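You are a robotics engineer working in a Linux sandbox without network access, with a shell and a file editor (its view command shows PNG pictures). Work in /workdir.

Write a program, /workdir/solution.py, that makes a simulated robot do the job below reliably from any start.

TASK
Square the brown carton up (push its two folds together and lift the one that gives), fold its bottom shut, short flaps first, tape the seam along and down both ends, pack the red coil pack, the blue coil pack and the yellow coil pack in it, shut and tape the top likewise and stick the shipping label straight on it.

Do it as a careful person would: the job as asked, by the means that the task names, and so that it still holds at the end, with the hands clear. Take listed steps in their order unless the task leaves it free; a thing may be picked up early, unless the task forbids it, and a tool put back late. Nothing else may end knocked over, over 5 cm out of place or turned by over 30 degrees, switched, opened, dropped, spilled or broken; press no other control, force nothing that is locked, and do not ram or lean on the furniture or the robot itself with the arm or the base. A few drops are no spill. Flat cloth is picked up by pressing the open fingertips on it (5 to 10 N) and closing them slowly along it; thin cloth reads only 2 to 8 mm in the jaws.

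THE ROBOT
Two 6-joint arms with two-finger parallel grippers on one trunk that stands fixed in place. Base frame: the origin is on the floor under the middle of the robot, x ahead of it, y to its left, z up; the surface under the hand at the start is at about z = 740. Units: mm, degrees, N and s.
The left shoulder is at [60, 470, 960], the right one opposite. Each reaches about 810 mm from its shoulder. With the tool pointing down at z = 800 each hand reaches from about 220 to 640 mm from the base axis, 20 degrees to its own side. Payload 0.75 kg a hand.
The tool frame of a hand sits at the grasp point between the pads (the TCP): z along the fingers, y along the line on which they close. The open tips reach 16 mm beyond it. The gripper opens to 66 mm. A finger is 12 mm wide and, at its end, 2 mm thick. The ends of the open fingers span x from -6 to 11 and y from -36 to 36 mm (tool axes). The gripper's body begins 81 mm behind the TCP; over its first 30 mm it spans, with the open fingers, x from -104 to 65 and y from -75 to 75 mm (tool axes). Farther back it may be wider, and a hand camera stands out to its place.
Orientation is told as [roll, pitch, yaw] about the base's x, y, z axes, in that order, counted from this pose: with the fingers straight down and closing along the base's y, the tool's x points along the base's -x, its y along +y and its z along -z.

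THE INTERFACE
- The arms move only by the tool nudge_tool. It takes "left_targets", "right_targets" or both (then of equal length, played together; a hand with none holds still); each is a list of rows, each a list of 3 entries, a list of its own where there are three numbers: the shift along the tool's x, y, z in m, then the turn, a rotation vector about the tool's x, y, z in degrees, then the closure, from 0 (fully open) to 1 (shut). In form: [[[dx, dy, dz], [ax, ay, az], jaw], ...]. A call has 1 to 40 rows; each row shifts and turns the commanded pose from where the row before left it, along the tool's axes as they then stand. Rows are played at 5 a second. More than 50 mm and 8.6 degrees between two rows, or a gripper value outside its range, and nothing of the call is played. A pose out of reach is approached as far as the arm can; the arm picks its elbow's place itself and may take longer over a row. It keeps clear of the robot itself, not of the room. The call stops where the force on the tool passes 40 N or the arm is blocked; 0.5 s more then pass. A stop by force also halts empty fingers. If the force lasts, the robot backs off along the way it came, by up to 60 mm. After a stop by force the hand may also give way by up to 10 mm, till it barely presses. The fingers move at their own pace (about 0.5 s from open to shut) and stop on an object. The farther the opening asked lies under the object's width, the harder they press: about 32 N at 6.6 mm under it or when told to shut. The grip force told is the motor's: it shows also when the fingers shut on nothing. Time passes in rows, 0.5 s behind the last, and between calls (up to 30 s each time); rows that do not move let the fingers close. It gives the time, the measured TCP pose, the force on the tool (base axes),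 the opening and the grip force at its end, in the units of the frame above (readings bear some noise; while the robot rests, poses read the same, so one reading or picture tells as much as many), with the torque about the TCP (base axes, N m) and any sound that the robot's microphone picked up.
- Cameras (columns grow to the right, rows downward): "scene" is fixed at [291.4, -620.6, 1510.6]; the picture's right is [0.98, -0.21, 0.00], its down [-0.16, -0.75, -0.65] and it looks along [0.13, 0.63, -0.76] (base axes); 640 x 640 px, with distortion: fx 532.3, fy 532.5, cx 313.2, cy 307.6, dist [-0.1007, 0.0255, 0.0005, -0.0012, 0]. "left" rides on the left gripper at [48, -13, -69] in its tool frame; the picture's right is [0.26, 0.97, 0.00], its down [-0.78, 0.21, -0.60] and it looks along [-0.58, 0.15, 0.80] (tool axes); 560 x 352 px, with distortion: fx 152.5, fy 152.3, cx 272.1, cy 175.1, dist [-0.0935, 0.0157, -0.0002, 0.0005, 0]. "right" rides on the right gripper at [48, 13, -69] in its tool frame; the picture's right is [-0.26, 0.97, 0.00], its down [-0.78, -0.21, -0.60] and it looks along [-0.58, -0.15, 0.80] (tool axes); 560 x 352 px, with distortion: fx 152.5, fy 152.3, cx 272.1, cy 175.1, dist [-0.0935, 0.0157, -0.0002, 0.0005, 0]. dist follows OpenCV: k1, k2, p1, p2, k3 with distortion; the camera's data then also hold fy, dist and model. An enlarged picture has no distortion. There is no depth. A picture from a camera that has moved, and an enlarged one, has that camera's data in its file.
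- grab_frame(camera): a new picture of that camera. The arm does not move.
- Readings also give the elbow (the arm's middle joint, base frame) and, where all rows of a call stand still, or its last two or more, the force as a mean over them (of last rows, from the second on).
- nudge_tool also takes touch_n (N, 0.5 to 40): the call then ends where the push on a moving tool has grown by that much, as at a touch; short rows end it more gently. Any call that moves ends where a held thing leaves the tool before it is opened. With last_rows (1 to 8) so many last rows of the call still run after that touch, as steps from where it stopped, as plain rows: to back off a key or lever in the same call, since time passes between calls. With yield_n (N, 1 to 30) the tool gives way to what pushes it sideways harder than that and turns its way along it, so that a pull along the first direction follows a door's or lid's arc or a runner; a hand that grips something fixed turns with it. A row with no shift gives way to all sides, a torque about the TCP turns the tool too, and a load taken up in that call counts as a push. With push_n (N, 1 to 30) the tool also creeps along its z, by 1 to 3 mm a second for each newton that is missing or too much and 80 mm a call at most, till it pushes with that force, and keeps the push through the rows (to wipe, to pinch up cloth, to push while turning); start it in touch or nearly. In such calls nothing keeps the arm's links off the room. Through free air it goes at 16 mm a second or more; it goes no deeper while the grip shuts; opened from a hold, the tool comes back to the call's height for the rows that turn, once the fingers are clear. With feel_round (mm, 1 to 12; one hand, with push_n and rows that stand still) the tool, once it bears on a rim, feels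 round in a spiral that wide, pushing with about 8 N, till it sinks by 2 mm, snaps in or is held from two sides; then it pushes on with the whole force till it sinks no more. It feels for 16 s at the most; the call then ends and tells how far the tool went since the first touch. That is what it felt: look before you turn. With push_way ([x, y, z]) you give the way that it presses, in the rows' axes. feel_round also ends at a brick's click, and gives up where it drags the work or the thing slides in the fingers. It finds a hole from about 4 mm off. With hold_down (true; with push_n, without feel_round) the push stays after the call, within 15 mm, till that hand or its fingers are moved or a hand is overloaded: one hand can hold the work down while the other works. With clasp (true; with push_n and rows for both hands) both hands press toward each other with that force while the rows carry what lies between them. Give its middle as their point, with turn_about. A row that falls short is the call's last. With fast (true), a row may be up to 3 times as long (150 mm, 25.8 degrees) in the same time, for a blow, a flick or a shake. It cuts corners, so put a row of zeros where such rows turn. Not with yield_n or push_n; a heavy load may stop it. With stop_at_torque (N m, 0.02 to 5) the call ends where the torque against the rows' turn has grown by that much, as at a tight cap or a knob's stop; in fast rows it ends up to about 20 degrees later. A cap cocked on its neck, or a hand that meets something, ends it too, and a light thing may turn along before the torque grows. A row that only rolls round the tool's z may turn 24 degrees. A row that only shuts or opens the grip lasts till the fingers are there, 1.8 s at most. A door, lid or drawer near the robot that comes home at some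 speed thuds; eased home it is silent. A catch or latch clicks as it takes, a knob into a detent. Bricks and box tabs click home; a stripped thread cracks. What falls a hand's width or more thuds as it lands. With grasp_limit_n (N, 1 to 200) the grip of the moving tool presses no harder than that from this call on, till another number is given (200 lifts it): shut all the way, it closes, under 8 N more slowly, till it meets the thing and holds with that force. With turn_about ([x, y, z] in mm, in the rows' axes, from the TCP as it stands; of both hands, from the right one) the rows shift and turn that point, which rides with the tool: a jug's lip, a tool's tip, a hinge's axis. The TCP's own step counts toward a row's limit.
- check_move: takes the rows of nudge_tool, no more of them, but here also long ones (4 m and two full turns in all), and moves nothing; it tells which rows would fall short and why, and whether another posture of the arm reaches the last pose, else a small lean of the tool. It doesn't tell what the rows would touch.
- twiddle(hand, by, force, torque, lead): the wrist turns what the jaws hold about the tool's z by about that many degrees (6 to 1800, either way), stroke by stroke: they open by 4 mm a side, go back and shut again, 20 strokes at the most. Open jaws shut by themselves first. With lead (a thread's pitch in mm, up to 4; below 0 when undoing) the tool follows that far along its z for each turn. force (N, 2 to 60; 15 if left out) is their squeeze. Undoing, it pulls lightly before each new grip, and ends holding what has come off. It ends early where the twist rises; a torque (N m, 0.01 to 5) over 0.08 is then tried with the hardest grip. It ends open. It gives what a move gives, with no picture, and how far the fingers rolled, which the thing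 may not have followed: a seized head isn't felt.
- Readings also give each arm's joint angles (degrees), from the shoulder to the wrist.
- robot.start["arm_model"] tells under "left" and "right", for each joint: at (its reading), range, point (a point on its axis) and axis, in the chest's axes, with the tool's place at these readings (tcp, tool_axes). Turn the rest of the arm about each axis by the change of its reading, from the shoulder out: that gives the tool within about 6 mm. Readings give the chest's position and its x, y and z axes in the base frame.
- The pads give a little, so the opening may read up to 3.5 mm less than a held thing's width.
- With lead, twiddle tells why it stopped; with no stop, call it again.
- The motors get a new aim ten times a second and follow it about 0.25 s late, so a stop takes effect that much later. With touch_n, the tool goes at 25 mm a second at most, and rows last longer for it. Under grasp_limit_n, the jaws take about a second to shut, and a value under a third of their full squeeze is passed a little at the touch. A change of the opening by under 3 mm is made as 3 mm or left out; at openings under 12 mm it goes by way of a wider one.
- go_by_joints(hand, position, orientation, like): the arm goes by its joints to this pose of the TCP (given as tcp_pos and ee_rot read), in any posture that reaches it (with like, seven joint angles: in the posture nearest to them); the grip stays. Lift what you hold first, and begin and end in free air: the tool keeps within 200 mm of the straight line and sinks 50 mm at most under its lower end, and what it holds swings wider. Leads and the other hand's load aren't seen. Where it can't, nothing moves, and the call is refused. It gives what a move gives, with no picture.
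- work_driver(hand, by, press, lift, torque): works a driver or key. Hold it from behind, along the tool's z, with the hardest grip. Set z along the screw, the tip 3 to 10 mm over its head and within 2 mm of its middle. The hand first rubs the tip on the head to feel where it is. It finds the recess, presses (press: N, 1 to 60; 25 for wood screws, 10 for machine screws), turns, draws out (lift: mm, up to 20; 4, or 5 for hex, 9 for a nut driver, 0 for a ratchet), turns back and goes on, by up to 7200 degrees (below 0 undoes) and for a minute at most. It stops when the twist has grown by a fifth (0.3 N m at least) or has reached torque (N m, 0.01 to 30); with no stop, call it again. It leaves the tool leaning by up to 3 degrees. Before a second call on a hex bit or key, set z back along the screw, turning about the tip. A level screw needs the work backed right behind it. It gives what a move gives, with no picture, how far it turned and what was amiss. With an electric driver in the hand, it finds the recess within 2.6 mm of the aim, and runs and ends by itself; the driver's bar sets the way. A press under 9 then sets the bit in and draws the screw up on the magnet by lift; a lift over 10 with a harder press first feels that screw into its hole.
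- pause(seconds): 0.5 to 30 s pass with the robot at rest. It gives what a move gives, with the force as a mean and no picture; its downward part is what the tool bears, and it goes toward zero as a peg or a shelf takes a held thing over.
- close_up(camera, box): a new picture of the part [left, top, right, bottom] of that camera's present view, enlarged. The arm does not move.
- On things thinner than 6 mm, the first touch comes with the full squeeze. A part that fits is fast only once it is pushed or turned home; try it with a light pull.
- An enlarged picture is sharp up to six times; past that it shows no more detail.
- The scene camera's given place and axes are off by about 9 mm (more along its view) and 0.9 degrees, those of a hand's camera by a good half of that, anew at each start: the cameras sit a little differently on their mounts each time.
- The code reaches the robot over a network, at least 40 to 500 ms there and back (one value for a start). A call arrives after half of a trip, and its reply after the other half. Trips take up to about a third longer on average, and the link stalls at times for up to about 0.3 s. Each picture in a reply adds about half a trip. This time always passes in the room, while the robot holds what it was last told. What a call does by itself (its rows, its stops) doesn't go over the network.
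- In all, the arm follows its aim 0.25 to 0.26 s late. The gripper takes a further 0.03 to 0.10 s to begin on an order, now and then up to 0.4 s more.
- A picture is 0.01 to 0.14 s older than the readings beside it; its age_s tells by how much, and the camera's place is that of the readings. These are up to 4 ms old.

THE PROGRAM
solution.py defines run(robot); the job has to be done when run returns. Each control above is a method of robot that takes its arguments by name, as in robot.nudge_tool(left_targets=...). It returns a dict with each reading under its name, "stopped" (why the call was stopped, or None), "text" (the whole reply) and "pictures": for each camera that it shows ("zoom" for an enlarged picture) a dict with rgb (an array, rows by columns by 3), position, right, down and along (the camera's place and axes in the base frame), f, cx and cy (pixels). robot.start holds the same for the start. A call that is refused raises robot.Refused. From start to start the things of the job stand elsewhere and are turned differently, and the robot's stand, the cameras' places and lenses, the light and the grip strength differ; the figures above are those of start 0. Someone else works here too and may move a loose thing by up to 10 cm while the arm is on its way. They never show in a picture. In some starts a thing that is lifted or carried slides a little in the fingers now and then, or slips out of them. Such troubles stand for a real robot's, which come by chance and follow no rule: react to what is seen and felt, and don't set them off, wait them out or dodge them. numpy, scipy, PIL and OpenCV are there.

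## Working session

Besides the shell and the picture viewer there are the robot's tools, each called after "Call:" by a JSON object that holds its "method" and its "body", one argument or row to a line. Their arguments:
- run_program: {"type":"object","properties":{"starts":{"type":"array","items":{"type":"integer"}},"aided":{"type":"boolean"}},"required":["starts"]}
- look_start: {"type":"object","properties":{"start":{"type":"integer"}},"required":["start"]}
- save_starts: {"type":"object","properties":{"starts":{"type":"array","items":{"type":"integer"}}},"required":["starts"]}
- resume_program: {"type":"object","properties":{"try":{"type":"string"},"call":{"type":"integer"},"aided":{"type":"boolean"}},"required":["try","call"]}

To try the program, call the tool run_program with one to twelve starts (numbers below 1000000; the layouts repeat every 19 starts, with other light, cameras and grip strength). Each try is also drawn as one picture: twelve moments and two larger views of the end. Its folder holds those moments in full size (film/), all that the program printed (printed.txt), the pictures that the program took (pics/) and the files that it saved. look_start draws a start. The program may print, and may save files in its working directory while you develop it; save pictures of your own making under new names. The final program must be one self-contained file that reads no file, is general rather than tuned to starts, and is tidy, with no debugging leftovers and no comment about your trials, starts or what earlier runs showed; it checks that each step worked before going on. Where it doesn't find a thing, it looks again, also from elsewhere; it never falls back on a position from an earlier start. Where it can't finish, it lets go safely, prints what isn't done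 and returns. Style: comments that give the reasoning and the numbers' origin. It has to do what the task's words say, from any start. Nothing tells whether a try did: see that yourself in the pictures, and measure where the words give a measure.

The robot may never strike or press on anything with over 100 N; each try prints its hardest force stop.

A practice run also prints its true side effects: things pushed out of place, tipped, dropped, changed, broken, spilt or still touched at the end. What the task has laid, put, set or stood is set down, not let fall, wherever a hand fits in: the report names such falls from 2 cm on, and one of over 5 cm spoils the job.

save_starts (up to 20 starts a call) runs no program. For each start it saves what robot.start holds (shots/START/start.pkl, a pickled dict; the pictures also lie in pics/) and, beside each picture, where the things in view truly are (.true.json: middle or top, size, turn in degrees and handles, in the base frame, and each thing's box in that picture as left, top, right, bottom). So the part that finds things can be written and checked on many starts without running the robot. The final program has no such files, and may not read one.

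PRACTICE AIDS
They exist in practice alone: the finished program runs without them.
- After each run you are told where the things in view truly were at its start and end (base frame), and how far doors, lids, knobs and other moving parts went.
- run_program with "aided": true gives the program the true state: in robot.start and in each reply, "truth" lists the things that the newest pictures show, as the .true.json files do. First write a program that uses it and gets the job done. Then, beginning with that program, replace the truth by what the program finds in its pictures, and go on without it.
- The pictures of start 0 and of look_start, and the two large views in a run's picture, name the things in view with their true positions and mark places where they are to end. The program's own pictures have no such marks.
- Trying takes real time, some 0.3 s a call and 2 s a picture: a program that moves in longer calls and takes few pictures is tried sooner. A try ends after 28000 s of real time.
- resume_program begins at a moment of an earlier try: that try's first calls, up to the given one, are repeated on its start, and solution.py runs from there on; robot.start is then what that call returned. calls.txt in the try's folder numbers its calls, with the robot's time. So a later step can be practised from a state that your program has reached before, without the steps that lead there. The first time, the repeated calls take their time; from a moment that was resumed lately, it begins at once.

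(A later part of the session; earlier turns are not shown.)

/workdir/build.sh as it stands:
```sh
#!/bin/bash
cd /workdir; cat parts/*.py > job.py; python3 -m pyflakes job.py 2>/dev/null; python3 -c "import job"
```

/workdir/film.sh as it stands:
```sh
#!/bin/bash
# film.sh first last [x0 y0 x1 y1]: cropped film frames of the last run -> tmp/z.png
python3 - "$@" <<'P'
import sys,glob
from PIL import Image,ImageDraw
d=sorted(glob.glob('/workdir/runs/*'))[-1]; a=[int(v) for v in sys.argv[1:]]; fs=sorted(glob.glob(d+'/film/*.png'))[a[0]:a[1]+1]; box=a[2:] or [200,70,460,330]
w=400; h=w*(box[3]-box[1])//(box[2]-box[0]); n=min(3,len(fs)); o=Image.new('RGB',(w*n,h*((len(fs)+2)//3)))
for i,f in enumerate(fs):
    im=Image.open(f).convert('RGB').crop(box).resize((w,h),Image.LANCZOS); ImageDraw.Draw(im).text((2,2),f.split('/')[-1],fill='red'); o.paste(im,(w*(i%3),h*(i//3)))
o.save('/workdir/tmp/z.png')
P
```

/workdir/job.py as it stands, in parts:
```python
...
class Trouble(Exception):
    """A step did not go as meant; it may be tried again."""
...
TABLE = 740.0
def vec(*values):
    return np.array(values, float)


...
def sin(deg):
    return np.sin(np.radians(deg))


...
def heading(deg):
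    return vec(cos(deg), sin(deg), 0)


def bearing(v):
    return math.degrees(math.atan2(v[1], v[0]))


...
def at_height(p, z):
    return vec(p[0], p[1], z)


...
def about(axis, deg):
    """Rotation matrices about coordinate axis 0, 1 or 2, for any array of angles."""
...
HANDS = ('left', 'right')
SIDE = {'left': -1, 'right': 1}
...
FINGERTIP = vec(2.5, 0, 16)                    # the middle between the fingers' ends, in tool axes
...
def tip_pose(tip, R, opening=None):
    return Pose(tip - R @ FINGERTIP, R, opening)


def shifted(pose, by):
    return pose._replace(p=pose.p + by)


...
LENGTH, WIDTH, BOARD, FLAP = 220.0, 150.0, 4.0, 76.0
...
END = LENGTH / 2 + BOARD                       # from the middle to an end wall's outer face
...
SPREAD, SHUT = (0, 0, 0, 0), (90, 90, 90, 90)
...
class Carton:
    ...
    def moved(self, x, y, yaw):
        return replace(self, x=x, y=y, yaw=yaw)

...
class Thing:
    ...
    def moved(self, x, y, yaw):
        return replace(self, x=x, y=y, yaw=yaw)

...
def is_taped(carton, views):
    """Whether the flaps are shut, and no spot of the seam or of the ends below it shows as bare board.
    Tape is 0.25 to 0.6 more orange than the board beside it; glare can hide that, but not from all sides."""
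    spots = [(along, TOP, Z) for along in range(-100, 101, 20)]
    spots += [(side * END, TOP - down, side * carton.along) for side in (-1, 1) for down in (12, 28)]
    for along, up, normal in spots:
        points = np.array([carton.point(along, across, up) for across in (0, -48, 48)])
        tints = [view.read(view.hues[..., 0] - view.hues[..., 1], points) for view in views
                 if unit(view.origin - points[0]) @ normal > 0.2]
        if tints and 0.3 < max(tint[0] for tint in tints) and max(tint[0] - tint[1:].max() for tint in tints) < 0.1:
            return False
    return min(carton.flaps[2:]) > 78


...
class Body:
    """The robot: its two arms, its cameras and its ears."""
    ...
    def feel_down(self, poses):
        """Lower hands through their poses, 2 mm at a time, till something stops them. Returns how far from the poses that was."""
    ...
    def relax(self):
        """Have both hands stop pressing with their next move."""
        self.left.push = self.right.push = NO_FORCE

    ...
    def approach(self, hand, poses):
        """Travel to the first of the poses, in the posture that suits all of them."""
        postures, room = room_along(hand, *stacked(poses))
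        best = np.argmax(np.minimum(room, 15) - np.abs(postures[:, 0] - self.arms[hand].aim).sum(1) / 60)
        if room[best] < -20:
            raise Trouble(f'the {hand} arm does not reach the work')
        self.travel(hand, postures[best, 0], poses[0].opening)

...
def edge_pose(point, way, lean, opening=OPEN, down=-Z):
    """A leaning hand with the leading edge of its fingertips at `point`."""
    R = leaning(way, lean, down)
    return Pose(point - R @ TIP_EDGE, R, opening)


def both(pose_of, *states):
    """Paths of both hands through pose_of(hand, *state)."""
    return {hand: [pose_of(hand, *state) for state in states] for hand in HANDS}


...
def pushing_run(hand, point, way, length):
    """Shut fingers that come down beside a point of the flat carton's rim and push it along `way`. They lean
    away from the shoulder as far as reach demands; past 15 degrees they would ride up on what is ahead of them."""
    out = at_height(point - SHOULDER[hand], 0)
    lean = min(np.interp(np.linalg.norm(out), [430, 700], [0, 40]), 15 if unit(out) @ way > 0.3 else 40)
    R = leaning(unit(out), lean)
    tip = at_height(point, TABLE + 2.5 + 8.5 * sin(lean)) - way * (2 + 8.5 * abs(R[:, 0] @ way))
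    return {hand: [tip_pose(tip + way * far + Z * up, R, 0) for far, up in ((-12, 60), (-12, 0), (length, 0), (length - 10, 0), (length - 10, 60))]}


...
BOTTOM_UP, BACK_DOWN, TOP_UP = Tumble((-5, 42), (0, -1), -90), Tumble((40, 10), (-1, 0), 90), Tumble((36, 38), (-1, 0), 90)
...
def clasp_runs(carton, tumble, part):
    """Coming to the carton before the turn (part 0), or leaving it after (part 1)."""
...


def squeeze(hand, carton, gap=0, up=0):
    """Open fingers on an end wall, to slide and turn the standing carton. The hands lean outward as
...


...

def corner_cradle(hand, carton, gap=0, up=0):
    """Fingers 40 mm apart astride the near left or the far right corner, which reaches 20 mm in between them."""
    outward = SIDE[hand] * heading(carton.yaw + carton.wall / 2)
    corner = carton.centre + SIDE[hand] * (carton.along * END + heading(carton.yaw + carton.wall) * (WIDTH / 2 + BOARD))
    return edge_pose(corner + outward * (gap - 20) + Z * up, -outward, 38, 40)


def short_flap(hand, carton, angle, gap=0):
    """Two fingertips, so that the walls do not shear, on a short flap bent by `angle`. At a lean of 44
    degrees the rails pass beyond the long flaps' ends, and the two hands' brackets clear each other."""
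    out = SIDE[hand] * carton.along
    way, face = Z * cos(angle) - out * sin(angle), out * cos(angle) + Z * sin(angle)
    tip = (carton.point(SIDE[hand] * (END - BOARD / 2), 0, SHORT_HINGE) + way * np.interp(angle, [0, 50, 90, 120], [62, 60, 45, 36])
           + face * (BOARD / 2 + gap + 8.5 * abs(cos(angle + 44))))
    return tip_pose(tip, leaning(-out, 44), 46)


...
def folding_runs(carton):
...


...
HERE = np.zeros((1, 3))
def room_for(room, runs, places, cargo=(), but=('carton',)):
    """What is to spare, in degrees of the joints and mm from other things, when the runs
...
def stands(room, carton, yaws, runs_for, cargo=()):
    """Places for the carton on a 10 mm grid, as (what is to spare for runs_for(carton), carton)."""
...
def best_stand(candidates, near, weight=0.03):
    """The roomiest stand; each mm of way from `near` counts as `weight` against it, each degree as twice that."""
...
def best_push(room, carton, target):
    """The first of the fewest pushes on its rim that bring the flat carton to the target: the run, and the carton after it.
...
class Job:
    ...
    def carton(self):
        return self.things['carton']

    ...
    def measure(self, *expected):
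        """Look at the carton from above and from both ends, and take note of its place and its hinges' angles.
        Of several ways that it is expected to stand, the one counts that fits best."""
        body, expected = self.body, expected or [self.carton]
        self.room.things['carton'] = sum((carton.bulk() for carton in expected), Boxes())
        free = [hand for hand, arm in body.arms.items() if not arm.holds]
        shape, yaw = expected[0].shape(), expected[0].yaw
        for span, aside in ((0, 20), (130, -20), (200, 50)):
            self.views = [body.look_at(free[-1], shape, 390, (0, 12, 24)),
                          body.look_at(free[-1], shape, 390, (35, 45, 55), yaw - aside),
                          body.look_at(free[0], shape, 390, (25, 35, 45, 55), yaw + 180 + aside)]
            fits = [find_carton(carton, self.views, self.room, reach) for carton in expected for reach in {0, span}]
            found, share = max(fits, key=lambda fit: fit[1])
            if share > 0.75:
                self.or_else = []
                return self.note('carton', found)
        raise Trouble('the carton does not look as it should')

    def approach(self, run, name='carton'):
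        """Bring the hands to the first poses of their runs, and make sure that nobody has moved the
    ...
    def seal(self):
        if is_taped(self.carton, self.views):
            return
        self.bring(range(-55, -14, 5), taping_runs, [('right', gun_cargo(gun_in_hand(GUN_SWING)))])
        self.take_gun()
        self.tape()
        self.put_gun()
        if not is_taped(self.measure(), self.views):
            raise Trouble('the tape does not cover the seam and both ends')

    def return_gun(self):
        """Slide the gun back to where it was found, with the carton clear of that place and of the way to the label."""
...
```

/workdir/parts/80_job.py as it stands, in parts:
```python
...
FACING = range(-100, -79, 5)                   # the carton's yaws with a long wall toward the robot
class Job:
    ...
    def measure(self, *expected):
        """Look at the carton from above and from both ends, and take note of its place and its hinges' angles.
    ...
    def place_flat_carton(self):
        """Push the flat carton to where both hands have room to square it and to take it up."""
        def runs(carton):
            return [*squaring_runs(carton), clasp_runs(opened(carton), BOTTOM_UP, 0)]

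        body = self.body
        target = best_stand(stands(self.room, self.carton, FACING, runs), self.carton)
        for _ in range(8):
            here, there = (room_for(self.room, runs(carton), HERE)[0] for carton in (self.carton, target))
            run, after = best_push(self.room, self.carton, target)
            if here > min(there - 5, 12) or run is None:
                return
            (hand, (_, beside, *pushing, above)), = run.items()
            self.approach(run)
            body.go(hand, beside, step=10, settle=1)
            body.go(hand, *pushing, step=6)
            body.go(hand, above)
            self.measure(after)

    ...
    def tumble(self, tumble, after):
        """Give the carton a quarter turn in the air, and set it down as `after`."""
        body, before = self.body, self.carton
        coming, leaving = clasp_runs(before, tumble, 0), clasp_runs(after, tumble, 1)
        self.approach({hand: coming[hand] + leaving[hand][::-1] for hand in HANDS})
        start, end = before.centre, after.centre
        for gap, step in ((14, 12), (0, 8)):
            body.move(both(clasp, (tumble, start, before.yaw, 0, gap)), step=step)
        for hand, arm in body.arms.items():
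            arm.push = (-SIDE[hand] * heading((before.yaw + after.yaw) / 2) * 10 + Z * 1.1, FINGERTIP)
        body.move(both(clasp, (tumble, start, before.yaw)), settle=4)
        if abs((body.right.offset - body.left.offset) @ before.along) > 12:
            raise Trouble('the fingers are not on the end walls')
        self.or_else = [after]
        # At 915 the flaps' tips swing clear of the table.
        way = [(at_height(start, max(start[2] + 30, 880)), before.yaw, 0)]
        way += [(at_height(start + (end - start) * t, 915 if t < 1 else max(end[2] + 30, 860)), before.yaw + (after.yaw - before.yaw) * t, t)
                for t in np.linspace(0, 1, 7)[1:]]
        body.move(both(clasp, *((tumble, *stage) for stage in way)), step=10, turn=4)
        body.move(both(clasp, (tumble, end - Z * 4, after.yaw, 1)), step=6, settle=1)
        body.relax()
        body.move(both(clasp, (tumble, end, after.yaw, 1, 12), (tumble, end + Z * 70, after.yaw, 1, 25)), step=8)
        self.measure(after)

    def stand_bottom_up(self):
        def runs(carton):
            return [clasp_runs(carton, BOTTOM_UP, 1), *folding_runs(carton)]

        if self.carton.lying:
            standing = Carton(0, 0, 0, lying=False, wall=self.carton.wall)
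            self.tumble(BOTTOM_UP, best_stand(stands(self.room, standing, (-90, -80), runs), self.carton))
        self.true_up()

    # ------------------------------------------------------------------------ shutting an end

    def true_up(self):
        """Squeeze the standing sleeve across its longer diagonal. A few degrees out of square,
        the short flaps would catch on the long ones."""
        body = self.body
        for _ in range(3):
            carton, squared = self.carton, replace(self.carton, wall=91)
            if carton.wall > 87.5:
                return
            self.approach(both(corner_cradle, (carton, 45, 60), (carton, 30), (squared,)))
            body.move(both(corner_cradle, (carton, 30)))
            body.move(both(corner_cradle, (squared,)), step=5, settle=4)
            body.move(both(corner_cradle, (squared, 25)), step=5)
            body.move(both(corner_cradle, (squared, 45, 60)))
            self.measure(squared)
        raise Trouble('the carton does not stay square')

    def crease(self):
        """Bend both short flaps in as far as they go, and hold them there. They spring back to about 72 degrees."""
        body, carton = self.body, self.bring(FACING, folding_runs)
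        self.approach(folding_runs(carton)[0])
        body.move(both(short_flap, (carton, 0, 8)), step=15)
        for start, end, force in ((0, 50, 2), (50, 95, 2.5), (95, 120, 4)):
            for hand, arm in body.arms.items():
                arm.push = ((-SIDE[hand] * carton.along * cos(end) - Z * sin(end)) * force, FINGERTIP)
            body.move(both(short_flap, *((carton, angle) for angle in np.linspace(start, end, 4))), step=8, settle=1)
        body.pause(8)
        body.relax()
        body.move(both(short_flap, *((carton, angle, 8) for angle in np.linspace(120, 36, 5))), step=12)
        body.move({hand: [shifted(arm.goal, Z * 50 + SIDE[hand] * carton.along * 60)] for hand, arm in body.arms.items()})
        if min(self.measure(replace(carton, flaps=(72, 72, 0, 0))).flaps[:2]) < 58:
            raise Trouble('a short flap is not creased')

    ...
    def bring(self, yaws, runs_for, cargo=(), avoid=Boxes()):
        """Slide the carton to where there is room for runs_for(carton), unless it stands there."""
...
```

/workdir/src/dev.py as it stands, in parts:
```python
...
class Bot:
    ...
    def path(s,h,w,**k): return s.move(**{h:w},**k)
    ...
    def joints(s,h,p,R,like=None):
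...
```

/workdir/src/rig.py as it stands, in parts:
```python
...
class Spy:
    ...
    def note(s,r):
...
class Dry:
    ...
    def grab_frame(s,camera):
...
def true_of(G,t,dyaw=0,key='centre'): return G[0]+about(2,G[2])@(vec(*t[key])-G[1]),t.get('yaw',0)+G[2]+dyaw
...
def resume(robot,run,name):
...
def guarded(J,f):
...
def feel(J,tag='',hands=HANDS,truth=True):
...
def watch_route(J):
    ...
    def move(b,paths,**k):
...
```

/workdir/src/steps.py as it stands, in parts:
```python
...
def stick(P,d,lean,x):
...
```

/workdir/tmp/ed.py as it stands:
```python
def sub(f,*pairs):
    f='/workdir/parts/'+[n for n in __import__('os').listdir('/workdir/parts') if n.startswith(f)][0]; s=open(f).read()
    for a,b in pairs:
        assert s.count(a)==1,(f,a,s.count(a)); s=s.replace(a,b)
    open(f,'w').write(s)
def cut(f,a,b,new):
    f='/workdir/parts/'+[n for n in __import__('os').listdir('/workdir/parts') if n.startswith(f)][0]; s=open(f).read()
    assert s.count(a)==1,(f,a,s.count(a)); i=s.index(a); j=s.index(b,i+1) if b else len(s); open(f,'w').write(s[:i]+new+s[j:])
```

View /workdir/tmp/z.png

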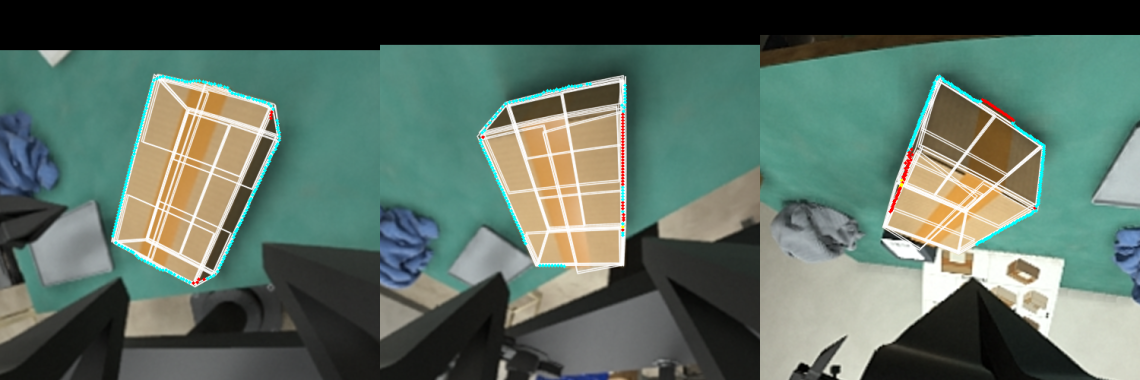

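```bash
cd /workdir && python3 - <<'E'
import sys; sys.path.insert(0,'tmp')
from ed import *
sub('80',('for span, aside in ((0, 20), (130, -20), (200, 50)):','for span, aside, enough in ((0, 20, 0.75), (130, -20, 0.68), (200, 50, 0.6)):'),
('if share > 0.75:','if share > enough:'),
('''            raise Trouble('the tape does not cover the seam and both ends')
''','''            raise Trouble('the tape does not cover the seam and both ends')
        self.note('carton', replace(self.carton, flaps=SHUT))
'''))
sub('40',('return min(carton.flaps[2:]) > 78','return min(carton.flaps[2:]) > 62'))
E
./build.sh; cat > solution.py <<'E'
import sys; sys.path.insert(0,'/workdir/src')
from rig import *
def run(robot):
    J=resume(robot,'093_start0','s3')
    play=job.Body.play
    def slow(b,tracks):
        n=len(next(iter(tracks.values())))
        if len(tracks)<2 or b.left.push[0]@b.left.push[0]==0: return play(b,tracks)
        for i in range(0,n,5):
            play(b,{a:t[i:i+5] for a,t in tracks.items()}); feel(J,'')
    job.Body.play=slow
    def stop(s,*a): feel(J,'end'); raise Trouble('end')
    job.Job.measure=stop
    guarded(J,J.stand_bottom_up)
E
```

```text
(no output)
```

Call:
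{"method": "resume_program", "body": {
  "try": "093_start0",
  "call": 108,
  "aided": true
}}

```text
start 0: the program ran to its end; ended at 321 s after 31 calls; force stops 0; side effects: order carton front bottom is still touched; picture: runs/094_start0/film.png
truly, at the start (base frame, mm): brown carton middle [365.0, -100.0, 742.0], turned -88.0 degrees; red coil pack middle [360.0, 329.0, 766.0], turned -102.0 degrees; brown carton inside top [320.0, -102.0, 819.0], turned -88.0 degrees; blue coil pack middle [339.0, 244.0, 766.0], turned -105.0 degrees; yellow coil pack middle [318.0, 158.0, 766.0], turned -102.0 degrees; shipping label middle [567.0, -227.0, 815.0], turned -78.0 degrees; grey pack tray middle [339.0, 244.0, 747.0], turned -104.0 degrees; brown carton left wall middle [363.0, -65.0, 749.0], turned to 2.0 degrees (shut 90.0, open 0.0); brown carton left bottom flap middle [279.0, -68.0, 749.0], turned to 0.0 degrees (shut 90.0, open 0.0); brown carton front bottom flap middle [276.0, -103.0, 742.0], turned to 0.0 degrees (shut 90.0, open 0.0); brown carton left top flap middle [448.0, -61.0, 749.0], turned to 0.0 degrees (shut 90.0, open 0.0); brown carton back wall middle [370.0, -249.0, 751.0], turned to 178.0 degrees (shut 90.0, open 0.0); brown carton front top flap middle [454.0, -96.0, 742.0], turned to 0.0 degrees (shut 90.0, open 0.0); brown carton back bottom flap middle [282.0, -253.0, 751.0], turned to 0.0 degrees (shut 90.0, open 0.0); brown carton back top flap middle [459.0, -246.0, 751.0], turned to 0.0 degrees (shut 90.0, open 0.0); brown carton right wall middle [372.0, -285.0, 744.0], turned to 2.0 degrees (shut 90.0, open 0.0)
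truly, at the end (base frame, mm): brown carton middle [281.0, -101.0, 789.0], turned -86.0 degrees; red coil pack middle [360.0, 329.0, 766.0], turned -102.0 degrees; blue coil pack middle [339.0, 244.0, 766.0], turned -105.0 degrees; yellow coil pack middle [318.0, 158.0, 766.0], turned -102.0 degrees; shipping label middle [567.0, -227.0, 815.0], turned -78.0 degrees; brown carton right top flap middle [396.0, -210.0, 825.0], turned to 1.3 degrees (shut 90.0, open 0.0); brown carton right wall middle [318.0, -216.0, 859.0], turned to 85.6 degrees (shut 90.0, open 0.0); brown carton left top flap middle [382.0, 12.0, 826.0], turned to 0.1 degrees (shut 90.0, open 0.0); brown carton left wall middle [305.0, 7.0, 860.0], turned to 85.6 degrees (shut 90.0, open 0.0); brown carton back top flap middle [424.0, -103.0, 894.0], turned to 0.4 degrees (shut 90.0, open 0.0); brown carton back wall middle [342.0, -108.0, 930.0], turned to 94.4 degrees (shut 90.0, open 0.0); brown carton right bottom flap middle [241.0, -221.0, 893.0], turned to -0.0 degrees (shut 90.0, open 0.0); brown carton left bottom flap middle [227.0, 2.0, 894.0], turned to 0.0 degrees (shut 90.0, open 0.0); brown carton back bottom flap middle [261.0, -113.0, 965.0], turned to 0.0 degrees (shut 90.0, open 0.0); label feeder middle [592.0, -222.0, 777.0], turned -78.0 degrees; brown carton front bottom flap middle [200.0, -106.0, 826.0], turned to 1.9 degrees (shut 90.0, open 0.0)
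truly, parts that move: brown carton left wall turns from 90 (shut) to 0 (open) degrees: 2 at the start, 2 to 135 on the way, 85.6 at the end; brown carton left bottom flap turns from 90 (shut) to 0 (open) degrees: 0 at the start, 0 to 0 on the way, 0 at the end; brown carton front bottom flap turns from 90 (shut) to 0 (open) degrees: 0 at the start, 0 to 1.9 on the way, 1.9 at the end; brown carton left top flap turns from 90 (shut) to 0 (open) degrees: 0 at the start, 0 to 0.1 on the way, 0.1 at the end; brown carton back wall turns from 90 (shut) to 0 (open) degrees: 178 at the start, 45 to 178 on the way, 94.4 at the end; brown carton front top flap turns from 90 (shut) to 0 (open) degrees: 0 at the start, 0 to 8.7 on the way, 2.4 at the end; brown carton back bottom flap turns from 90 (shut) to 0 (open) degrees: 0 at the start, 0 to 0 on the way, 0 at the end; brown carton back top flap turns from 90 (shut) to 0 (open) degrees: 0 at the start, 0 to 0.5 on the way, 0.4 at the end
```

```bash
cd /workdir && cut -c1-200 runs/094*/log.txt; grep -n "grab_frame" runs/093_start0/calls.txt | wc -l; tail -1 runs/093_start0/calls.txt
```

```text
[119]  l F[-3 15  2] off[2 0 1] w56.2 r F[ -9 -12   0] off[ 1 -1 -1] w55.8 true [ 380.5 -100.5  819. ] -99.3 rb0 lb0 bb0 Fb0 lt0 rt0 bt0 Ft0 lw86
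[121]  l F[ 9  6 -8] off[2 1 9] w56.0 r F[  7 -10 -11] off[ 1 -1  3] w55.8 true [381.5 -98.  869. ] -99.2 rb0 lb0 bb0 Fb0 lt0 rt0 bt0 Ft0 lw84
[123]  l F[ 2 12 -7] off[3 1 9] w56.0 r F[ -4 -11  -8] off[0 0 3] w55.8 true [381. -97. 913.] -98.5 rb0 lb0 bb0 Fb0 lt0 rt0 bt0 Ft0 lw84
[125]  l F[-10  14   3] off[2 2 6] w56.0 r F[-12  -8   3] off[-1  1  3] w56.0 true [377.5 -95.5 919. ] -96.1 rb0 lb0 bb0 Fb0 lt0 rt0 bt0 lw84
[127]  l F[-10  16   2] off[4 2 4] w56.0 r F[-11  -9   4] off[0 1 3] w56.0 true [376.5 -96.  918.5] -94.1 rb0 lb0 bb0 Fb0 lt0 rt0 bt0 Ft0 lw84
[129]  l F[3 5 2] off[4 2 4] w56.4 r F[-5 -7  3] off[2 0 5] w56.0 true [375.5 -95.  919. ] -91.5 rb0 lb0 bb0 Fb0 lt0 rt0 bt0 Ft0 lw84
[131]  l F[4 8 6] off[ 4  2 11] w55.6 r F[-10 -10   7] off[ 3 -1  7] w56.2 true [ 387.  -101.   884.5] -81.5 rb0 lb0 bb0 Fb0 rt0 lt0 bt0 Ft8 lw83
[133]  l F[1 9 9] off[ 6  2 17] w55.0 r F[-12 -11  11] off[ 3 -2 10] w56.8 true [ 387. -101.  884.] -81.5 rb0 lb0 bb0 Fb0 rt0 lt0 bt0 Ft8 lw83
[135]  l F[-9 15 12] off[10  2 22] w54.8 r F[-11 -11  12] off[ 3 -1 10] w56.8 true [ 385.  -100.   881.5] -86.6 rb0 lb0 bb0 rt1 lt0 bt0 Ft9 lw86
[137]  l F[-5 16 12] off[10  2 23] w54.4 r F[-12 -11  11] off[ 4 -1 11] w56.8 true [ 385.  -100.   881.5] -86.6 rb0 lb0 bb0 rt1 lt0 bt0 Ft9 lw86
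[139] end l F[10 -6 -7] off[0 1 2] w56.0 r F[10  2 -7] off[0 1 0] w55.8 true [ 317.  -105.   859.5] -86.6 rb0 lb0 bb0 Fb2 rt1 lt0 bt0 lw86
TROUBLE end ['line 1854, in stand_bottom_up', 'line 1846, in tumble']
94
251 591.8 s grab_frame
```

```bash
cd /workdir && cat > solution.py <<'E'
import sys; sys.path.insert(0,'/workdir/src')
from rig import *
def run(robot):
    J=resume(robot,'093_start0','s3'); body=J.body; s=body.robot
    def tilt():
        s.grab_frame(camera='scene'); T=s.T
        a,b=vec(*T['brown carton right top flap']['centre']),vec(*T['brown carton right bottom flap']['centre']); d=b-a
        return math.degrees(math.atan2(d[2],-d[0]))
    def truth():
        s.grab_frame(camera='scene'); l,r=(true_of(J.G,s.T['brown carton '+k])[0] for k in('left wall','right wall')); m=(l+r)/2
        return replace(J.carton,x=m[0],y=m[1],yaw=bearing(r-l),wall=s.T['brown carton left wall']['now'])
    home=J.carton; first=True
    for force,toe,openings,lean in [(10,(0,0),(56,56),83),(16,(0,0),(56,56),83),(10,(1.5,0),(56,56),83),(10,(-1.5,0),(56,56),83),(10,(0,1.5),(56,56),83),(10,(0,-1.5),(56,56),83),(10,(0,0),(30,30),83),(10,(0,0),(56,56),89),(20,(0,0),(56,56),83)]:
        c=truth(); tb=BOTTOM_UP
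        def cl(hand,centre,part=0,gap=0):
            i=HANDS.index(hand); R=about(2,c.yaw)@about(0,tb.turn*part); cam=R@vec(0,*tb.camera)
            point=centre+R@vec(SIDE[hand]*(END+gap),*tb.hold)-cam*8.5
            return edge_pose(point,-SIDE[hand]*(R@heading(toe[i])),lean,openings[i],cam)
        if first: J.approach({h:clasp_runs(c,tb,0)[h]+clasp_runs(c,tb,1)[h][::-1] for h in HANDS}); first=False
        body.move(both(cl,(c.centre,0,14)),step=12,settle=2); body.move(both(cl,(c.centre,0,0)),step=8)
        for hand,arm in body.arms.items(): arm.push=(-SIDE[hand]*c.along*force+Z*1.1,FINGERTIP)
        body.move(both(cl,(c.centre,)),settle=4)
        up=at_height(home.centre,915); body.move(both(cl,(at_height(c.centre,880),),(up,)),step=10); out=[]
        for t in (.5,.75,1):
            body.move(both(cl,(up,t)),step=10,turn=4,settle=2); a=tilt(); out.append(round(a))
        feel(J,f'{force} {toe} {openings} {lean} -> {out}')
        t=1-a/90; body.move(both(cl,(up,t)),turn=4); body.move(both(cl,(home.centre-Z*2,t)),step=8,settle=2); body.relax(); body.move(both(cl,(home.centre,t,14)),step=8)
E
```

```text
(no output)
```

Call:
{"method": "resume_program", "body": {
  "try": "093_start0",
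  "call": 108,
  "aided": true
}}

```text
start 0: the program ran to its end; ended at 551 s after 142 calls; force stops 0; side effects: none; picture: runs/095_start0/film.png
truly, at the start (base frame, mm): brown carton middle [365.0, -100.0, 742.0], turned -88.0 degrees; red coil pack middle [360.0, 329.0, 766.0], turned -102.0 degrees; brown carton inside top [320.0, -102.0, 819.0], turned -88.0 degrees; blue coil pack middle [339.0, 244.0, 766.0], turned -105.0 degrees; yellow coil pack middle [318.0, 158.0, 766.0], turned -102.0 degrees; shipping label middle [567.0, -227.0, 815.0], turned -78.0 degrees; grey pack tray middle [339.0, 244.0, 747.0], turned -104.0 degrees; brown carton left wall middle [363.0, -65.0, 749.0], turned to 2.0 degrees (shut 90.0, open 0.0); brown carton left bottom flap middle [279.0, -68.0, 749.0], turned to 0.0 degrees (shut 90.0, open 0.0); brown carton front bottom flap middle [276.0, -103.0, 742.0], turned to 0.0 degrees (shut 90.0, open 0.0); brown carton left top flap middle [448.0, -61.0, 749.0], turned to 0.0 degrees (shut 90.0, open 0.0); brown carton back wall middle [370.0, -249.0, 751.0], turned to 178.0 degrees (shut 90.0, open 0.0); brown carton front top flap middle [454.0, -96.0, 742.0], turned to 0.0 degrees (shut 90.0, open 0.0); brown carton back bottom flap middle [282.0, -253.0, 751.0], turned to 0.0 degrees (shut 90.0, open 0.0); brown carton back top flap middle [459.0, -246.0, 751.0], turned to 0.0 degrees (shut 90.0, open 0.0); brown carton right wall middle [372.0, -285.0, 744.0], turned to 2.0 degrees (shut 90.0, open 0.0)
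truly, at the end (base frame, mm): brown carton middle [373.0, -103.0, 742.0], turned -104.0 degrees; red coil pack middle [360.0, 329.0, 766.0], turned -102.0 degrees; blue coil pack middle [339.0, 244.0, 766.0], turned -105.0 degrees; yellow coil pack middle [318.0, 158.0, 766.0], turned -102.0 degrees; shipping label middle [567.0, -227.0, 815.0], turned -78.0 degrees; brown carton right wall middle [346.0, -212.0, 819.0], turned to 89.6 degrees (shut 90.0, open 0.0); brown carton left wall middle [400.0, 5.0, 819.0], turned to 89.6 degrees (shut 90.0, open 0.0); brown carton right bottom flap middle [264.0, -192.0, 818.0], turned to -1.2 degrees (shut 90.0, open 0.0); brown carton left bottom flap middle [318.0, 26.0, 819.0], turned to -0.7 degrees (shut 90.0, open 0.0); brown carton left top flap middle [482.0, -15.0, 819.0], turned to 0.0 degrees (shut 90.0, open 0.0); brown carton right top flap middle [429.0, -232.0, 818.0], turned to 1.0 degrees (shut 90.0, open 0.0); brown carton back wall middle [373.0, -104.0, 895.0], turned to 90.4 degrees (shut 90.0, open 0.0); brown carton back bottom flap middle [287.0, -82.0, 895.0], turned to 0.2 degrees (shut 90.0, open 0.0); brown carton back top flap middle [459.0, -125.0, 895.0], turned to 0.4 degrees (shut 90.0, open 0.0); brown carton front bottom flap middle [287.0, -82.0, 742.0], turned to 0.8 degrees (shut 90.0, open 0.0); brown carton front top flap middle [460.0, -124.0, 743.0], turned to 1.2 degrees (shut 90.0, open 0.0)
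truly, parts that move: brown carton left wall turns from 90 (shut) to 0 (open) degrees: 2 at the start, 2 to 92.6 on the way, 89.6 at the end; brown carton left bottom flap turns from 90 (shut) to 0 (open) degrees: 0 at the start, -4.1 to 0 on the way, -0.7 at the end; brown carton front bottom flap turns from 90 (shut) to 0 (open) degrees: 0 at the start, 0 to 7.7 on the way, 0.8 at the end; brown carton left top flap turns from 90 (shut) to 0 (open) degrees: 0 at the start, 0 to 0 on the way, 0 at the end; brown carton back wall turns from 90 (shut) to 0 (open) degrees: 178 at the start, 87.4 to 178 on the way, 90.4 at the end; brown carton front top flap turns from 90 (shut) to 0 (open) degrees: 0 at the start, 0 to 1.2 on the way, 1.2 at the end; brown carton back bottom flap turns from 90 (shut) to 0 (open) degrees: 0 at the start, 0 to 0.2 on the way, 0.2 at the end; brown carton back top flap turns from 90 (shut) to 0 (open) degrees: 0 at the start, 0 to 0.5 on the way, 0.4 at the end
```

```bash
cd /workdir && cut -c1-170 runs/095*/log.txt
```

```text
[127] 10 (0, 0) (56, 56) 83 -> [45, 68, 90] l F[0 0 0] off[2 1 3] w56.0 r F[0 0 0] off[2 0 5] w56.0 true [381.  -99.  920.5] -98.0 rb0 lb0 bb0 Fb0 lt0 rt0 bt0 lw83
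[142] 16 (0, 0) (56, 56) 83 -> [45, 68, 90] l F[0 0 0] off[3 0 3] w56.2 r F[0 0 0] off[ 3 -1  5] w56.0 true [ 379.  -100.5  920.5] -99.0 rb0 lb0 bb0 Fb1 lt0 rt0 bt0 lw86
[157] 10 (1.5, 0) (56, 56) 83 -> [45, 67, 89] l F[0 0 0] off[4 0 7] w56.0 r F[0 0 0] off[ 2 -1  5] w56.0 true [ 379.  -100.5  922. ] -98.4 rb0 lb0 bb0 Fb1 lt0 rt0 bt0 lw8
[172] 10 (-1.5, 0) (56, 56) 83 -> [44, 67, 89] l F[0 0 0] off[2 1 2] w56.2 r F[0 0 0] off[ 3 -1  5] w56.0 true [ 378. -102.  919.] -98.5 rb0 lb0 bb0 Fb1 lt0 rt0 bt0 lw88
[187] 10 (0, 1.5) (56, 56) 83 -> [44, 66, 88] l F[0 0 0] off[3 1 5] w56.2 r F[0 0 0] off[ 1 -1  4] w56.0 true [ 378. -101.  919.] -99.0 rb0 lb0 bb0 Fb1 lt0 rt0 bt0 lw88
[202] 10 (0, -1.5) (56, 56) 83 -> [46, 68, 91] l F[0 0 0] off[2 1 3] w56.0 r F[0 0 0] off[ 1 -1  6] w56.0 true [377.  -99.5 921. ] -97.9 rb0 lb0 bb0 Fb1 lt0 rt0 bt0 lw86
[217] 10 (0, 0) (30, 30) 83 -> [46, 68, 90] l F[0 0 0] off[2 1 4] w30.2 r F[0 0 0] off[ 2 -1  5] w29.8 true [ 382.5 -100.5  921. ] -100.8 rb0 lb-1 bb0 Fb1 lt0 rt1 bt0 lw8
[232] 10 (0, 0) (56, 56) 89 -> [22, 44, 66] l F[0 0 0] off[3 2 4] w56.0 r F[0 0 0] off[-1  0  4] w55.8 true [ 418.  -112.4  920. ] -105.2 rb-1 lb-1 bb0 Fb1 lt0 rt1 bt0 lw
[247] 20 (0, 0) (56, 56) 83 -> [46, 68, 90] l F[0 0 0] off[4 2 3] w56.2 r F[0 0 0] off[4 1 6] w56.0 true [ 379.5 -103.5  921.5] -105.0 rb-1 lb-1 bb0 Fb1 lt0 rt1 bt0 lw93
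```

```bash
cd /workdir && cat > solution.py <<'E'
import sys; sys.path.insert(0,'/workdir/src')
from rig import *
def run(robot):
    J=resume(robot,'093_start0','s3'); s=J.body.robot
    def tilt():
        s.grab_frame(camera='scene'); T=s.T
        a,b=vec(*T['brown carton right top flap']['centre']),vec(*T['brown carton right bottom flap']['centre']); d=b-a
        return math.degrees(math.atan2(d[2],-d[0]))
    play=job.Body.play; k=[0]
    def slow(b,tracks):
        n=len(next(iter(tracks.values())))
        if len(tracks)<2 or b.left.push[0]@b.left.push[0]==0 or n<20: return play(b,tracks)
        for i in range(0,n,3):
            play(b,{a:t[i:i+3] for a,t in tracks.items()})
            if i>6: feel(J,f'{tilt():.0f} q{b.left.joints.round().astype(int)} {b.right.joints.round().astype(int)}')
        raise Trouble('end')
    job.Body.play=slow
    guarded(J,J.stand_bottom_up)
E
```

```text
(no output)
```

Call:
{"method": "resume_program", "body": {
  "try": "093_start0",
  "call": 108,
  "aided": true
}}

```text
start 0: the program ran to its end; ended at 319 s after 37 calls; force stops 0; side effects: order carton right is still touched; order carton left is still touched; picture: runs/096_start0/film.png
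truly, at the start (base frame, mm): brown carton middle [365.0, -100.0, 742.0], turned -88.0 degrees; red coil pack middle [360.0, 329.0, 766.0], turned -102.0 degrees; brown carton inside top [320.0, -102.0, 819.0], turned -88.0 degrees; blue coil pack middle [339.0, 244.0, 766.0], turned -105.0 degrees; yellow coil pack middle [318.0, 158.0, 766.0], turned -102.0 degrees; shipping label middle [567.0, -227.0, 815.0], turned -78.0 degrees; grey pack tray middle [339.0, 244.0, 747.0], turned -104.0 degrees; brown carton left wall middle [363.0, -65.0, 749.0], turned to 2.0 degrees (shut 90.0, open 0.0); brown carton left bottom flap middle [279.0, -68.0, 749.0], turned to 0.0 degrees (shut 90.0, open 0.0); brown carton front bottom flap middle [276.0, -103.0, 742.0], turned to 0.0 degrees (shut 90.0, open 0.0); brown carton left top flap middle [448.0, -61.0, 749.0], turned to 0.0 degrees (shut 90.0, open 0.0); brown carton back wall middle [370.0, -249.0, 751.0], turned to 178.0 degrees (shut 90.0, open 0.0); brown carton front top flap middle [454.0, -96.0, 742.0], turned to 0.0 degrees (shut 90.0, open 0.0); brown carton back bottom flap middle [282.0, -253.0, 751.0], turned to 0.0 degrees (shut 90.0, open 0.0); brown carton back top flap middle [459.0, -246.0, 751.0], turned to 0.0 degrees (shut 90.0, open 0.0); brown carton right wall middle [372.0, -285.0, 744.0], turned to 2.0 degrees (shut 90.0, open 0.0)
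truly, at the end (base frame, mm): brown carton middle [311.0, -102.0, 845.0], turned -83.0 degrees; red coil pack middle [360.0, 329.0, 766.0], turned -102.0 degrees; brown carton inside top [353.0, -94.0, 924.0], turned -83.0 degrees; blue coil pack middle [339.0, 244.0, 766.0], turned -105.0 degrees; shipping label middle [567.0, -227.0, 815.0], turned -78.0 degrees; brown carton right wall middle [391.0, -211.0, 889.0], turned to 83.5 degrees (shut 90.0, open 0.0); brown carton left wall middle [363.0, 10.0, 882.0], turned to 83.5 degrees (shut 90.0, open 0.0); brown carton right bottom flap middle [347.0, -215.0, 962.0], turned to -0.0 degrees (shut 90.0, open 0.0); brown carton right top flap middle [436.0, -208.0, 817.0], turned to -0.1 degrees (shut 90.0, open 0.0); brown carton left top flap middle [407.0, 14.0, 810.0], turned to -0.0 degrees (shut 90.0, open 0.0); brown carton left bottom flap middle [318.0, 7.0, 954.0], turned to 0.0 degrees (shut 90.0, open 0.0); brown carton back wall middle [442.0, -99.0, 926.0], turned to 96.5 degrees (shut 90.0, open 0.0); brown carton back bottom flap middle [396.0, -102.0, 1002.0], turned to 0.0 degrees (shut 90.0, open 0.0); brown carton back top flap middle [489.0, -96.0, 850.0], turned to 0.4 degrees (shut 90.0, open 0.0); brown carton front bottom flap middle [265.0, -105.0, 921.0], turned to 0.3 degrees (shut 90.0, open 0.0); brown carton front top flap middle [363.0, -98.0, 773.0], turned to 8.9 degrees (shut 90.0, open 0.0)
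truly, parts that move: brown carton left wall turns from 90 (shut) to 0 (open) degrees: 2 at the start, 2 to 86.5 on the way, 83.5 at the end; brown carton left bottom flap turns from 90 (shut) to 0 (open) degrees: 0 at the start, 0 to 0 on the way, 0 at the end; brown carton front bottom flap turns from 90 (shut) to 0 (open) degrees: 0 at the start, 0 to 0.4 on the way, 0.3 at the end; brown carton left top flap turns from 90 (shut) to 0 (open) degrees: 0 at the start, 0 to 0 on the way, -0 at the end; brown carton back wall turns from 90 (shut) to 0 (open) degrees: 178 at the start, 93.5 to 178 on the way, 96.5 at the end; brown carton front top flap turns from 90 (shut) to 0 (open) degrees: 0 at the start, 0 to 8.9 on the way, 8.9 at the end; brown carton back bottom flap turns from 90 (shut) to 0 (open) degrees: 0 at the start, 0 to 0 on the way, 0 at the end; brown carton back top flap turns from 90 (shut) to 0 (open) degrees: 0 at the start, 0 to 0.5 on the way, 0.4 at the end
```

```bash
cd /workdir && sed 's/F\[0 0 0\]//g; s/  */ /g; s/ rb.*Ft/ Ft/' runs/096*/log.txt | cut -c1-200; ./film.sh 9 11 120 120 520 520
```

```text
[124] 18 q[ 34 33 95 100 68 -111] [ 7 14 132 -82 -75 55] l off[3 1 8] w56.0 r off[1 0 3] w55.8 true [379. -97.5 920.5] -97.4 rb0 lb0 bb0 Fb0 lt0 rt0 bt0 lw85
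[127] 30 q[ 33 35 94 100 69 -100] [ 7 17 129 -85 -77 67] l off[3 2 5] w56.0 r off[0 1 3] w55.8 true [377.5 -96.5 919. ] -96.1 rb0 lb0 bb0 Fb0 lt0 rt0 bt0 lw85
[130] 41 q[ 33 36 92 101 70 -90] [ 6 21 125 -87 -80 79] l off[5 2 6] w56.0 r off[0 1 3] w55.8 true [377. -96. 919.5] -95.3 Ft0 lw85
[133] 52 q[ 33 37 92 102 70 -80] [ 6 24 121 -88 -82 90] l off[4 2 6] w56.0 r off[0 0 4] w56.0 true [375.5 -96. 919. ] -94.1 Ft0 lw85
[136] 63 q[ 32 39 92 103 71 -70] [ 6 27 118 -89 -84 101] l off[4 1 5] w56.0 r off[ 1 -1 5] w56.0 true [375. -96. 919.] -92.8 Ft0 lw84
[139] 75 q[ 32 40 93 105 72 -61] [ 6 30 115 -89 -86 112] l off[3 1 3] w56.0 r off[2 0 5] w56.0 true [373.5 -95.5 919. ] -91.0 Ft0 lw84
[142] 58 q[ 32 43 94 109 74 -55] [ 6 36 112 -89 -88 121] l off[4 1 7] w56.0 r off[ 3 -1 7] w56.2 true [ 383. -100.5 886.5] -83.0 Ft8 lw84
[145] 58 q[ 32 44 94 110 75 -52] [ 6 37 111 -89 -89 123] l off[ 5 1 12] w55.4 r off[ 3 -1 11] w57.0 true [ 382.5 -101. 885.5] -82.7 Ft9 lw84
TROUBLE end ['line 1854, in stand_bottom_up', 'line 1842, in tumble', 'line 1016, in move']
```

View /workdir/tmp/z.png

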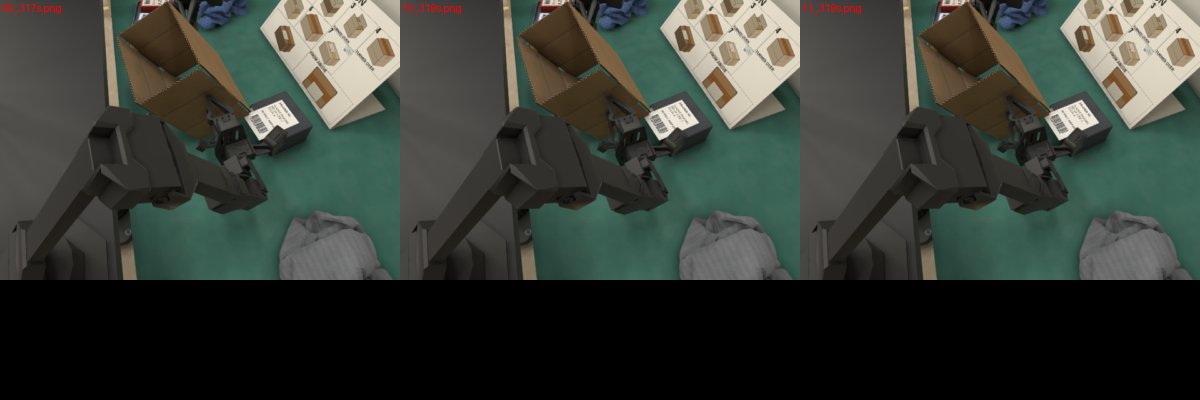

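```bash
cd /workdir && python3 - <<'E'
import sys; sys.path.insert(0,'tmp')
from ed import *
sub('80',('''        for hand, arm in body.arms.items():
            arm.push = (-SIDE[hand] * heading((before.yaw + after.yaw) / 2) * 10 + Z * 1.1, FINGERTIP)
''','''        # The carton's weight twists it between the fingertips, and the joints' friction may take 5 N off their squeeze.
        for hand, arm in body.arms.items():
            arm.push = (-SIDE[hand] * heading((before.yaw + after.yaw) / 2) * 16 + Z * 1.1, FINGERTIP)
'''),
('''            self.tumble(BOTTOM_UP, best_stand(stands(self.room, standing, (-90, -80), runs), self.carton))
        self.true_up()
''','''            self.tumble(BOTTOM_UP, best_stand(stands(self.room, standing, (-90, -80), runs), self.carton))
'''),
('''        body, carton = self.body, self.bring(FACING, folding_runs)
        self.approach(folding_runs(carton)[0])''','''        body, carton = self.body, self.set_for_folding()
        self.approach(folding_runs(carton)[0])'''),
('''        body, carton = self.body, self.bring(FACING, folding_runs)
        near, far''','''        body, carton = self.body, self.set_for_folding()
        near, far'''),
('''        for _ in range(8):
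            here, there = (room_for(self.room, runs(carton), HERE)[0] for carton in (self.carton, target))
            run, after = best_push(self.room, self.carton, target)
            if here > min(there - 5, 12) or run is None:
                return
            (hand, (_, beside, *pushing, above)), = run.items()
            self.approach(run)
            body.go(hand, beside, step=10, settle=1)
            body.go(hand, *pushing, step=6)
''','''        for slack in range(3, 11):
            here, there = (room_for(self.room, runs(carton), HERE)[0] for carton in (self.carton, target))
            run, after = best_push(self.room, self.carton, target)
            if here > min(there, 15) - slack or run is None:
                return
            (hand, (_, beside, *pushing, above)), = run.items()
            self.approach(run)
            body.go(hand, shifted(beside, Z * 5), step=10)
            # The rim is 4 to 8 mm high; the fingers stay just off the table, to which they would stick.
            fix = body.feel_down({hand: beside})[hand] + Z * 1.5
            body.go(hand, *(shifted(pose, fix) for pose in (beside, *pushing)), step=5)
'''))
cut('80','    def true_up(self):','    def crease(self):','''    def cradle(self, stand, wall):
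        """Take the open sleeve by the corners of its longer diagonal, squeeze it to the angle `wall`, and slide it to the stand."""
        body, carton = self.body, self.carton
        hold = partial(corner_cradle, diagonal=np.sign(wall - carton.wall))
        squared, stand = replace(carton, wall=wall), replace(stand, wall=wall)
        self.approach(both(hold, (carton, 45, 60), (carton, 30), (squared,), (stand,)))
        body.move(both(hold, (carton, 30)))
        body.move(both(hold, (squared,), (stand,)), step=5, turn=2, settle=6)
        body.move(both(hold, (stand, 25)), step=5)
        body.move(both(hold, (stand, 45, 60)))
        self.measure(replace(stand, wall=90))

    def set_for_folding(self):
        """Have the carton stand where there is room to fold it. While both ends are open it shears, and more
        than 2.5 degrees out of square the short flaps would catch on the long ones."""
        if self.carton.other_flaps == SHUT:
            return self.bring(FACING, folding_runs)
        wall = 90
        for slack in (4, 6, 8, 10, 12):
            stand, skew = self.carton, self.carton.wall - 90
            if room_for(self.room, folding_runs(stand), HERE)[0] < 8 - slack:
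                stand = best_stand(stands(self.room, stand, FACING, folding_runs), stand, 0.1)
            elif abs(skew) < 2.5:
                return self.carton
            # The walls spring back a little, so what one squeeze lacked is added to the next.
            wall -= skew * (0.25 if wall == 90 else 0.8)
            self.cradle(stand, wall)
        raise Trouble('the carton does not stay square')

''')
cut('70','def corner_cradle(','def short_flap(','''def corner_cradle(hand, carton, gap=0, up=0, diagonal=1):
    """Fingers 40 mm apart astride a corner, which reaches 20 mm in between them. Diagonal 1 runs from
    the near left corner to the far right one, and -1 is the other."""
    outward = SIDE[hand] * heading(carton.yaw + carton.wall / 2 - 90 * (diagonal < 0))
    corner = carton.centre + SIDE[hand] * (carton.along * END + diagonal * heading(carton.yaw + carton.wall) * (WIDTH / 2 + BOARD))
    return edge_pose(corner + outward * (gap - 20) + Z * up, -outward, 38, 40)


''')
sub('70',('''    tip = at_height(point, TABLE + 2.5 + 8.5 * sin(lean)) - way * (2 + 8.5 * abs(R[:, 0] @ way))
    return {hand: [tip_pose(tip + way * far + Z * up, R, 0) for far, up in ((-12, 60), (-12, 0), (length, 0), (length - 10, 0), (length - 10, 60))]}''',
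'''    tip = at_height(point, TABLE + 8.5 * sin(lean)) - way * (2 + 8.5 * abs(R[:, 0] @ way))
    return {hand: [tip_pose(tip + way * far + Z * up, R, 0) for far, up in ((-12, 60), (-12, 0), (length + 2, 0), (length - 10, 0), (length - 10, 60))]}'''))
E
sed -i 's/diagonal=np.sign(wall - carton.wall))/diagonal=1 if wall >= carton.wall else -1)/' parts/80_job.py; ./build.sh
cat > solution.py <<'E'
import sys; sys.path.insert(0,'/workdir/src')
from rig import *
def run(robot):
    J=resume(robot,'093_start3','s4'); watch_route(J)
    def go():
        c=J.carton
        J.cradle(c.moved(c.x+30,c.y-50,c.yaw+8),91)
        J.cradle(J.carton,97)
        J.set_for_folding()
        J.cradle(c.moved(c.x-30,c.y+50,c.yaw-8),J.carton.wall-1)
        J.cradle(J.carton,78)
        J.set_for_folding()
    guarded(J,go)
E
```

```text
(no output)
```

Call:
{"method": "resume_program", "body": {
  "try": "093_start3",
  "call": 215,
  "aided": true
}}

```text
start 3: the program ran to its end; ended at 518 s after 8 calls; force stops 0; side effects: none; picture: runs/097_start3/film.png
truly, at the start (base frame, mm): red coil pack middle [395.0, 283.0, 766.0], turned -102.0 degrees; brown carton inside top [404.0, -73.0, 818.0], turned -113.0 degrees; blue coil pack middle [375.0, 197.0, 766.0], turned -104.0 degrees; yellow coil pack middle [354.0, 112.0, 766.0], turned -101.0 degrees; shipping label middle [590.0, -368.0, 815.0], turned -100.0 degrees; grey pack tray middle [375.0, 197.0, 747.0], turned -103.0 degrees; brown carton back bottom flap middle [305.0, -194.0, 751.0], turned to 0.0 degrees (shut 90.0, open 0.0); brown carton right bottom flap middle [295.0, -228.0, 744.0], turned to -0.0 degrees (shut 90.0, open 0.0); brown carton back wall middle [387.0, -229.0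, 751.0], turned to 178.0 degrees (shut 90.0, open 0.0); brown carton left bottom flap middle [381.0, -25.0, 748.0], turned to 0.0 degrees (shut 90.0, open 0.0); brown carton right wall middle [374.0, -261.0, 744.0], turned to 2.0 degrees (shut 90.0, open 0.0); brown carton front bottom flap middle [363.0, -56.0, 742.0], turned to 0.0 degrees (shut 90.0, open 0.0); brown carton back top flap middle [469.0, -263.0, 751.0], turned to 0.0 degrees (shut 90.0, open 0.0); brown carton left wall middle [459.0, -58.0, 748.0], turned to 2.0 degrees (shut 90.0, open 0.0); brown carton right top flap middle [452.0, -294.0, 744.0], turned to -0.0 degrees (shut 90.0, open 0.0); brown carton front top flap middle [527.0, -125.0, 742.0], turned to 0.0 degrees (shut 90.0, open 0.0)
truly, at the end (base frame, mm): brown carton middle [347.0, -212.0, 866.0], turned -85.0 degrees; red coil pack middle [395.0, 283.0, 766.0], turned -102.0 degrees; brown carton inside top [424.0, -206.0, 911.0], turned -85.0 degrees; blue coil pack middle [375.0, 197.0, 766.0], turned -104.0 degrees; yellow coil pack middle [354.0, 112.0, 766.0], turned -101.0 degrees; shipping label middle [590.0, -368.0, 815.0], turned -100.0 degrees; brown carton left wall middle [414.0, -88.0, 866.0], turned to 94.8 degrees (shut 90.0, open 0.0); brown carton right wall middle [432.0, -311.0, 866.0], turned to 94.8 degrees (shut 90.0, open 0.0); brown carton left bottom flap middle [414.0, -89.0, 951.0], turned to 0.3 degrees (shut 90.0, open 0.0); brown carton back wall middle [499.0, -187.0, 866.0], turned to 85.2 degrees (shut 90.0, open 0.0); brown carton left top flap middle [414.0, -89.0, 782.0], turned to 0.3 degrees (shut 90.0, open 0.0); brown carton right bottom flap middle [432.0, -311.0, 951.0], turned to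 -0.0 degrees (shut 90.0, open 0.0); label feeder middle [616.0, -372.0, 777.0], turned -100.0 degrees; brown carton right top flap middle [432.0, -311.0, 782.0], turned to -0.0 degrees (shut 90.0, open 0.0); brown carton front bottom flap middle [348.0, -212.0, 955.0], turned to 0.7 degrees (shut 90.0, open 0.0); brown carton back bottom flap middle [499.0, -187.0, 955.0], turned to 0.0 degrees (shut 90.0, open 0.0)
truly, parts that move: brown carton back bottom flap turns from 90 (shut) to 0 (open) degrees: 0 at the start, 0 to 0 on the way, 0 at the end; brown carton right bottom flap turns from 90 (shut) to 0 (open) degrees: -0 at the start, -0 to -0 on the way, -0 at the end; brown carton back wall turns from 90 (shut) to 0 (open) degrees: 178 at the start, 45 to 178 on the way, 85.2 at the end; brown carton left bottom flap turns from 90 (shut) to 0 (open) degrees: 0 at the start, 0 to 0.4 on the way, 0.3 at the end; brown carton right wall turns from 90 (shut) to 0 (open) degrees: 2 at the start, 2 to 135 on the way, 94.8 at the end; brown carton front bottom flap turns from 90 (shut) to 0 (open) degrees: 0 at the start, 0 to 0.7 on the way, 0.7 at the end; brown carton back top flap turns from 90 (shut) to 0 (open) degrees: 0 at the start, 0 to 0.2 on the way, 0.2 at the end; brown carton left wall turns from 90 (shut) to 0 (open) degrees: 2 at the start, 2 to 135 on the way, 94.8 at the end
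```

```bash
cd /workdir && sed 's/F\[0 0 0\]//g; s/  */ /g; s/ [lrbF]b.* lw/ lw/' runs/097*/log.txt | cut -c1-200
```

```text
TROUBLE the right arm cannot follow its path ['line 1871, in cradle', 'line 1013, in move']
```

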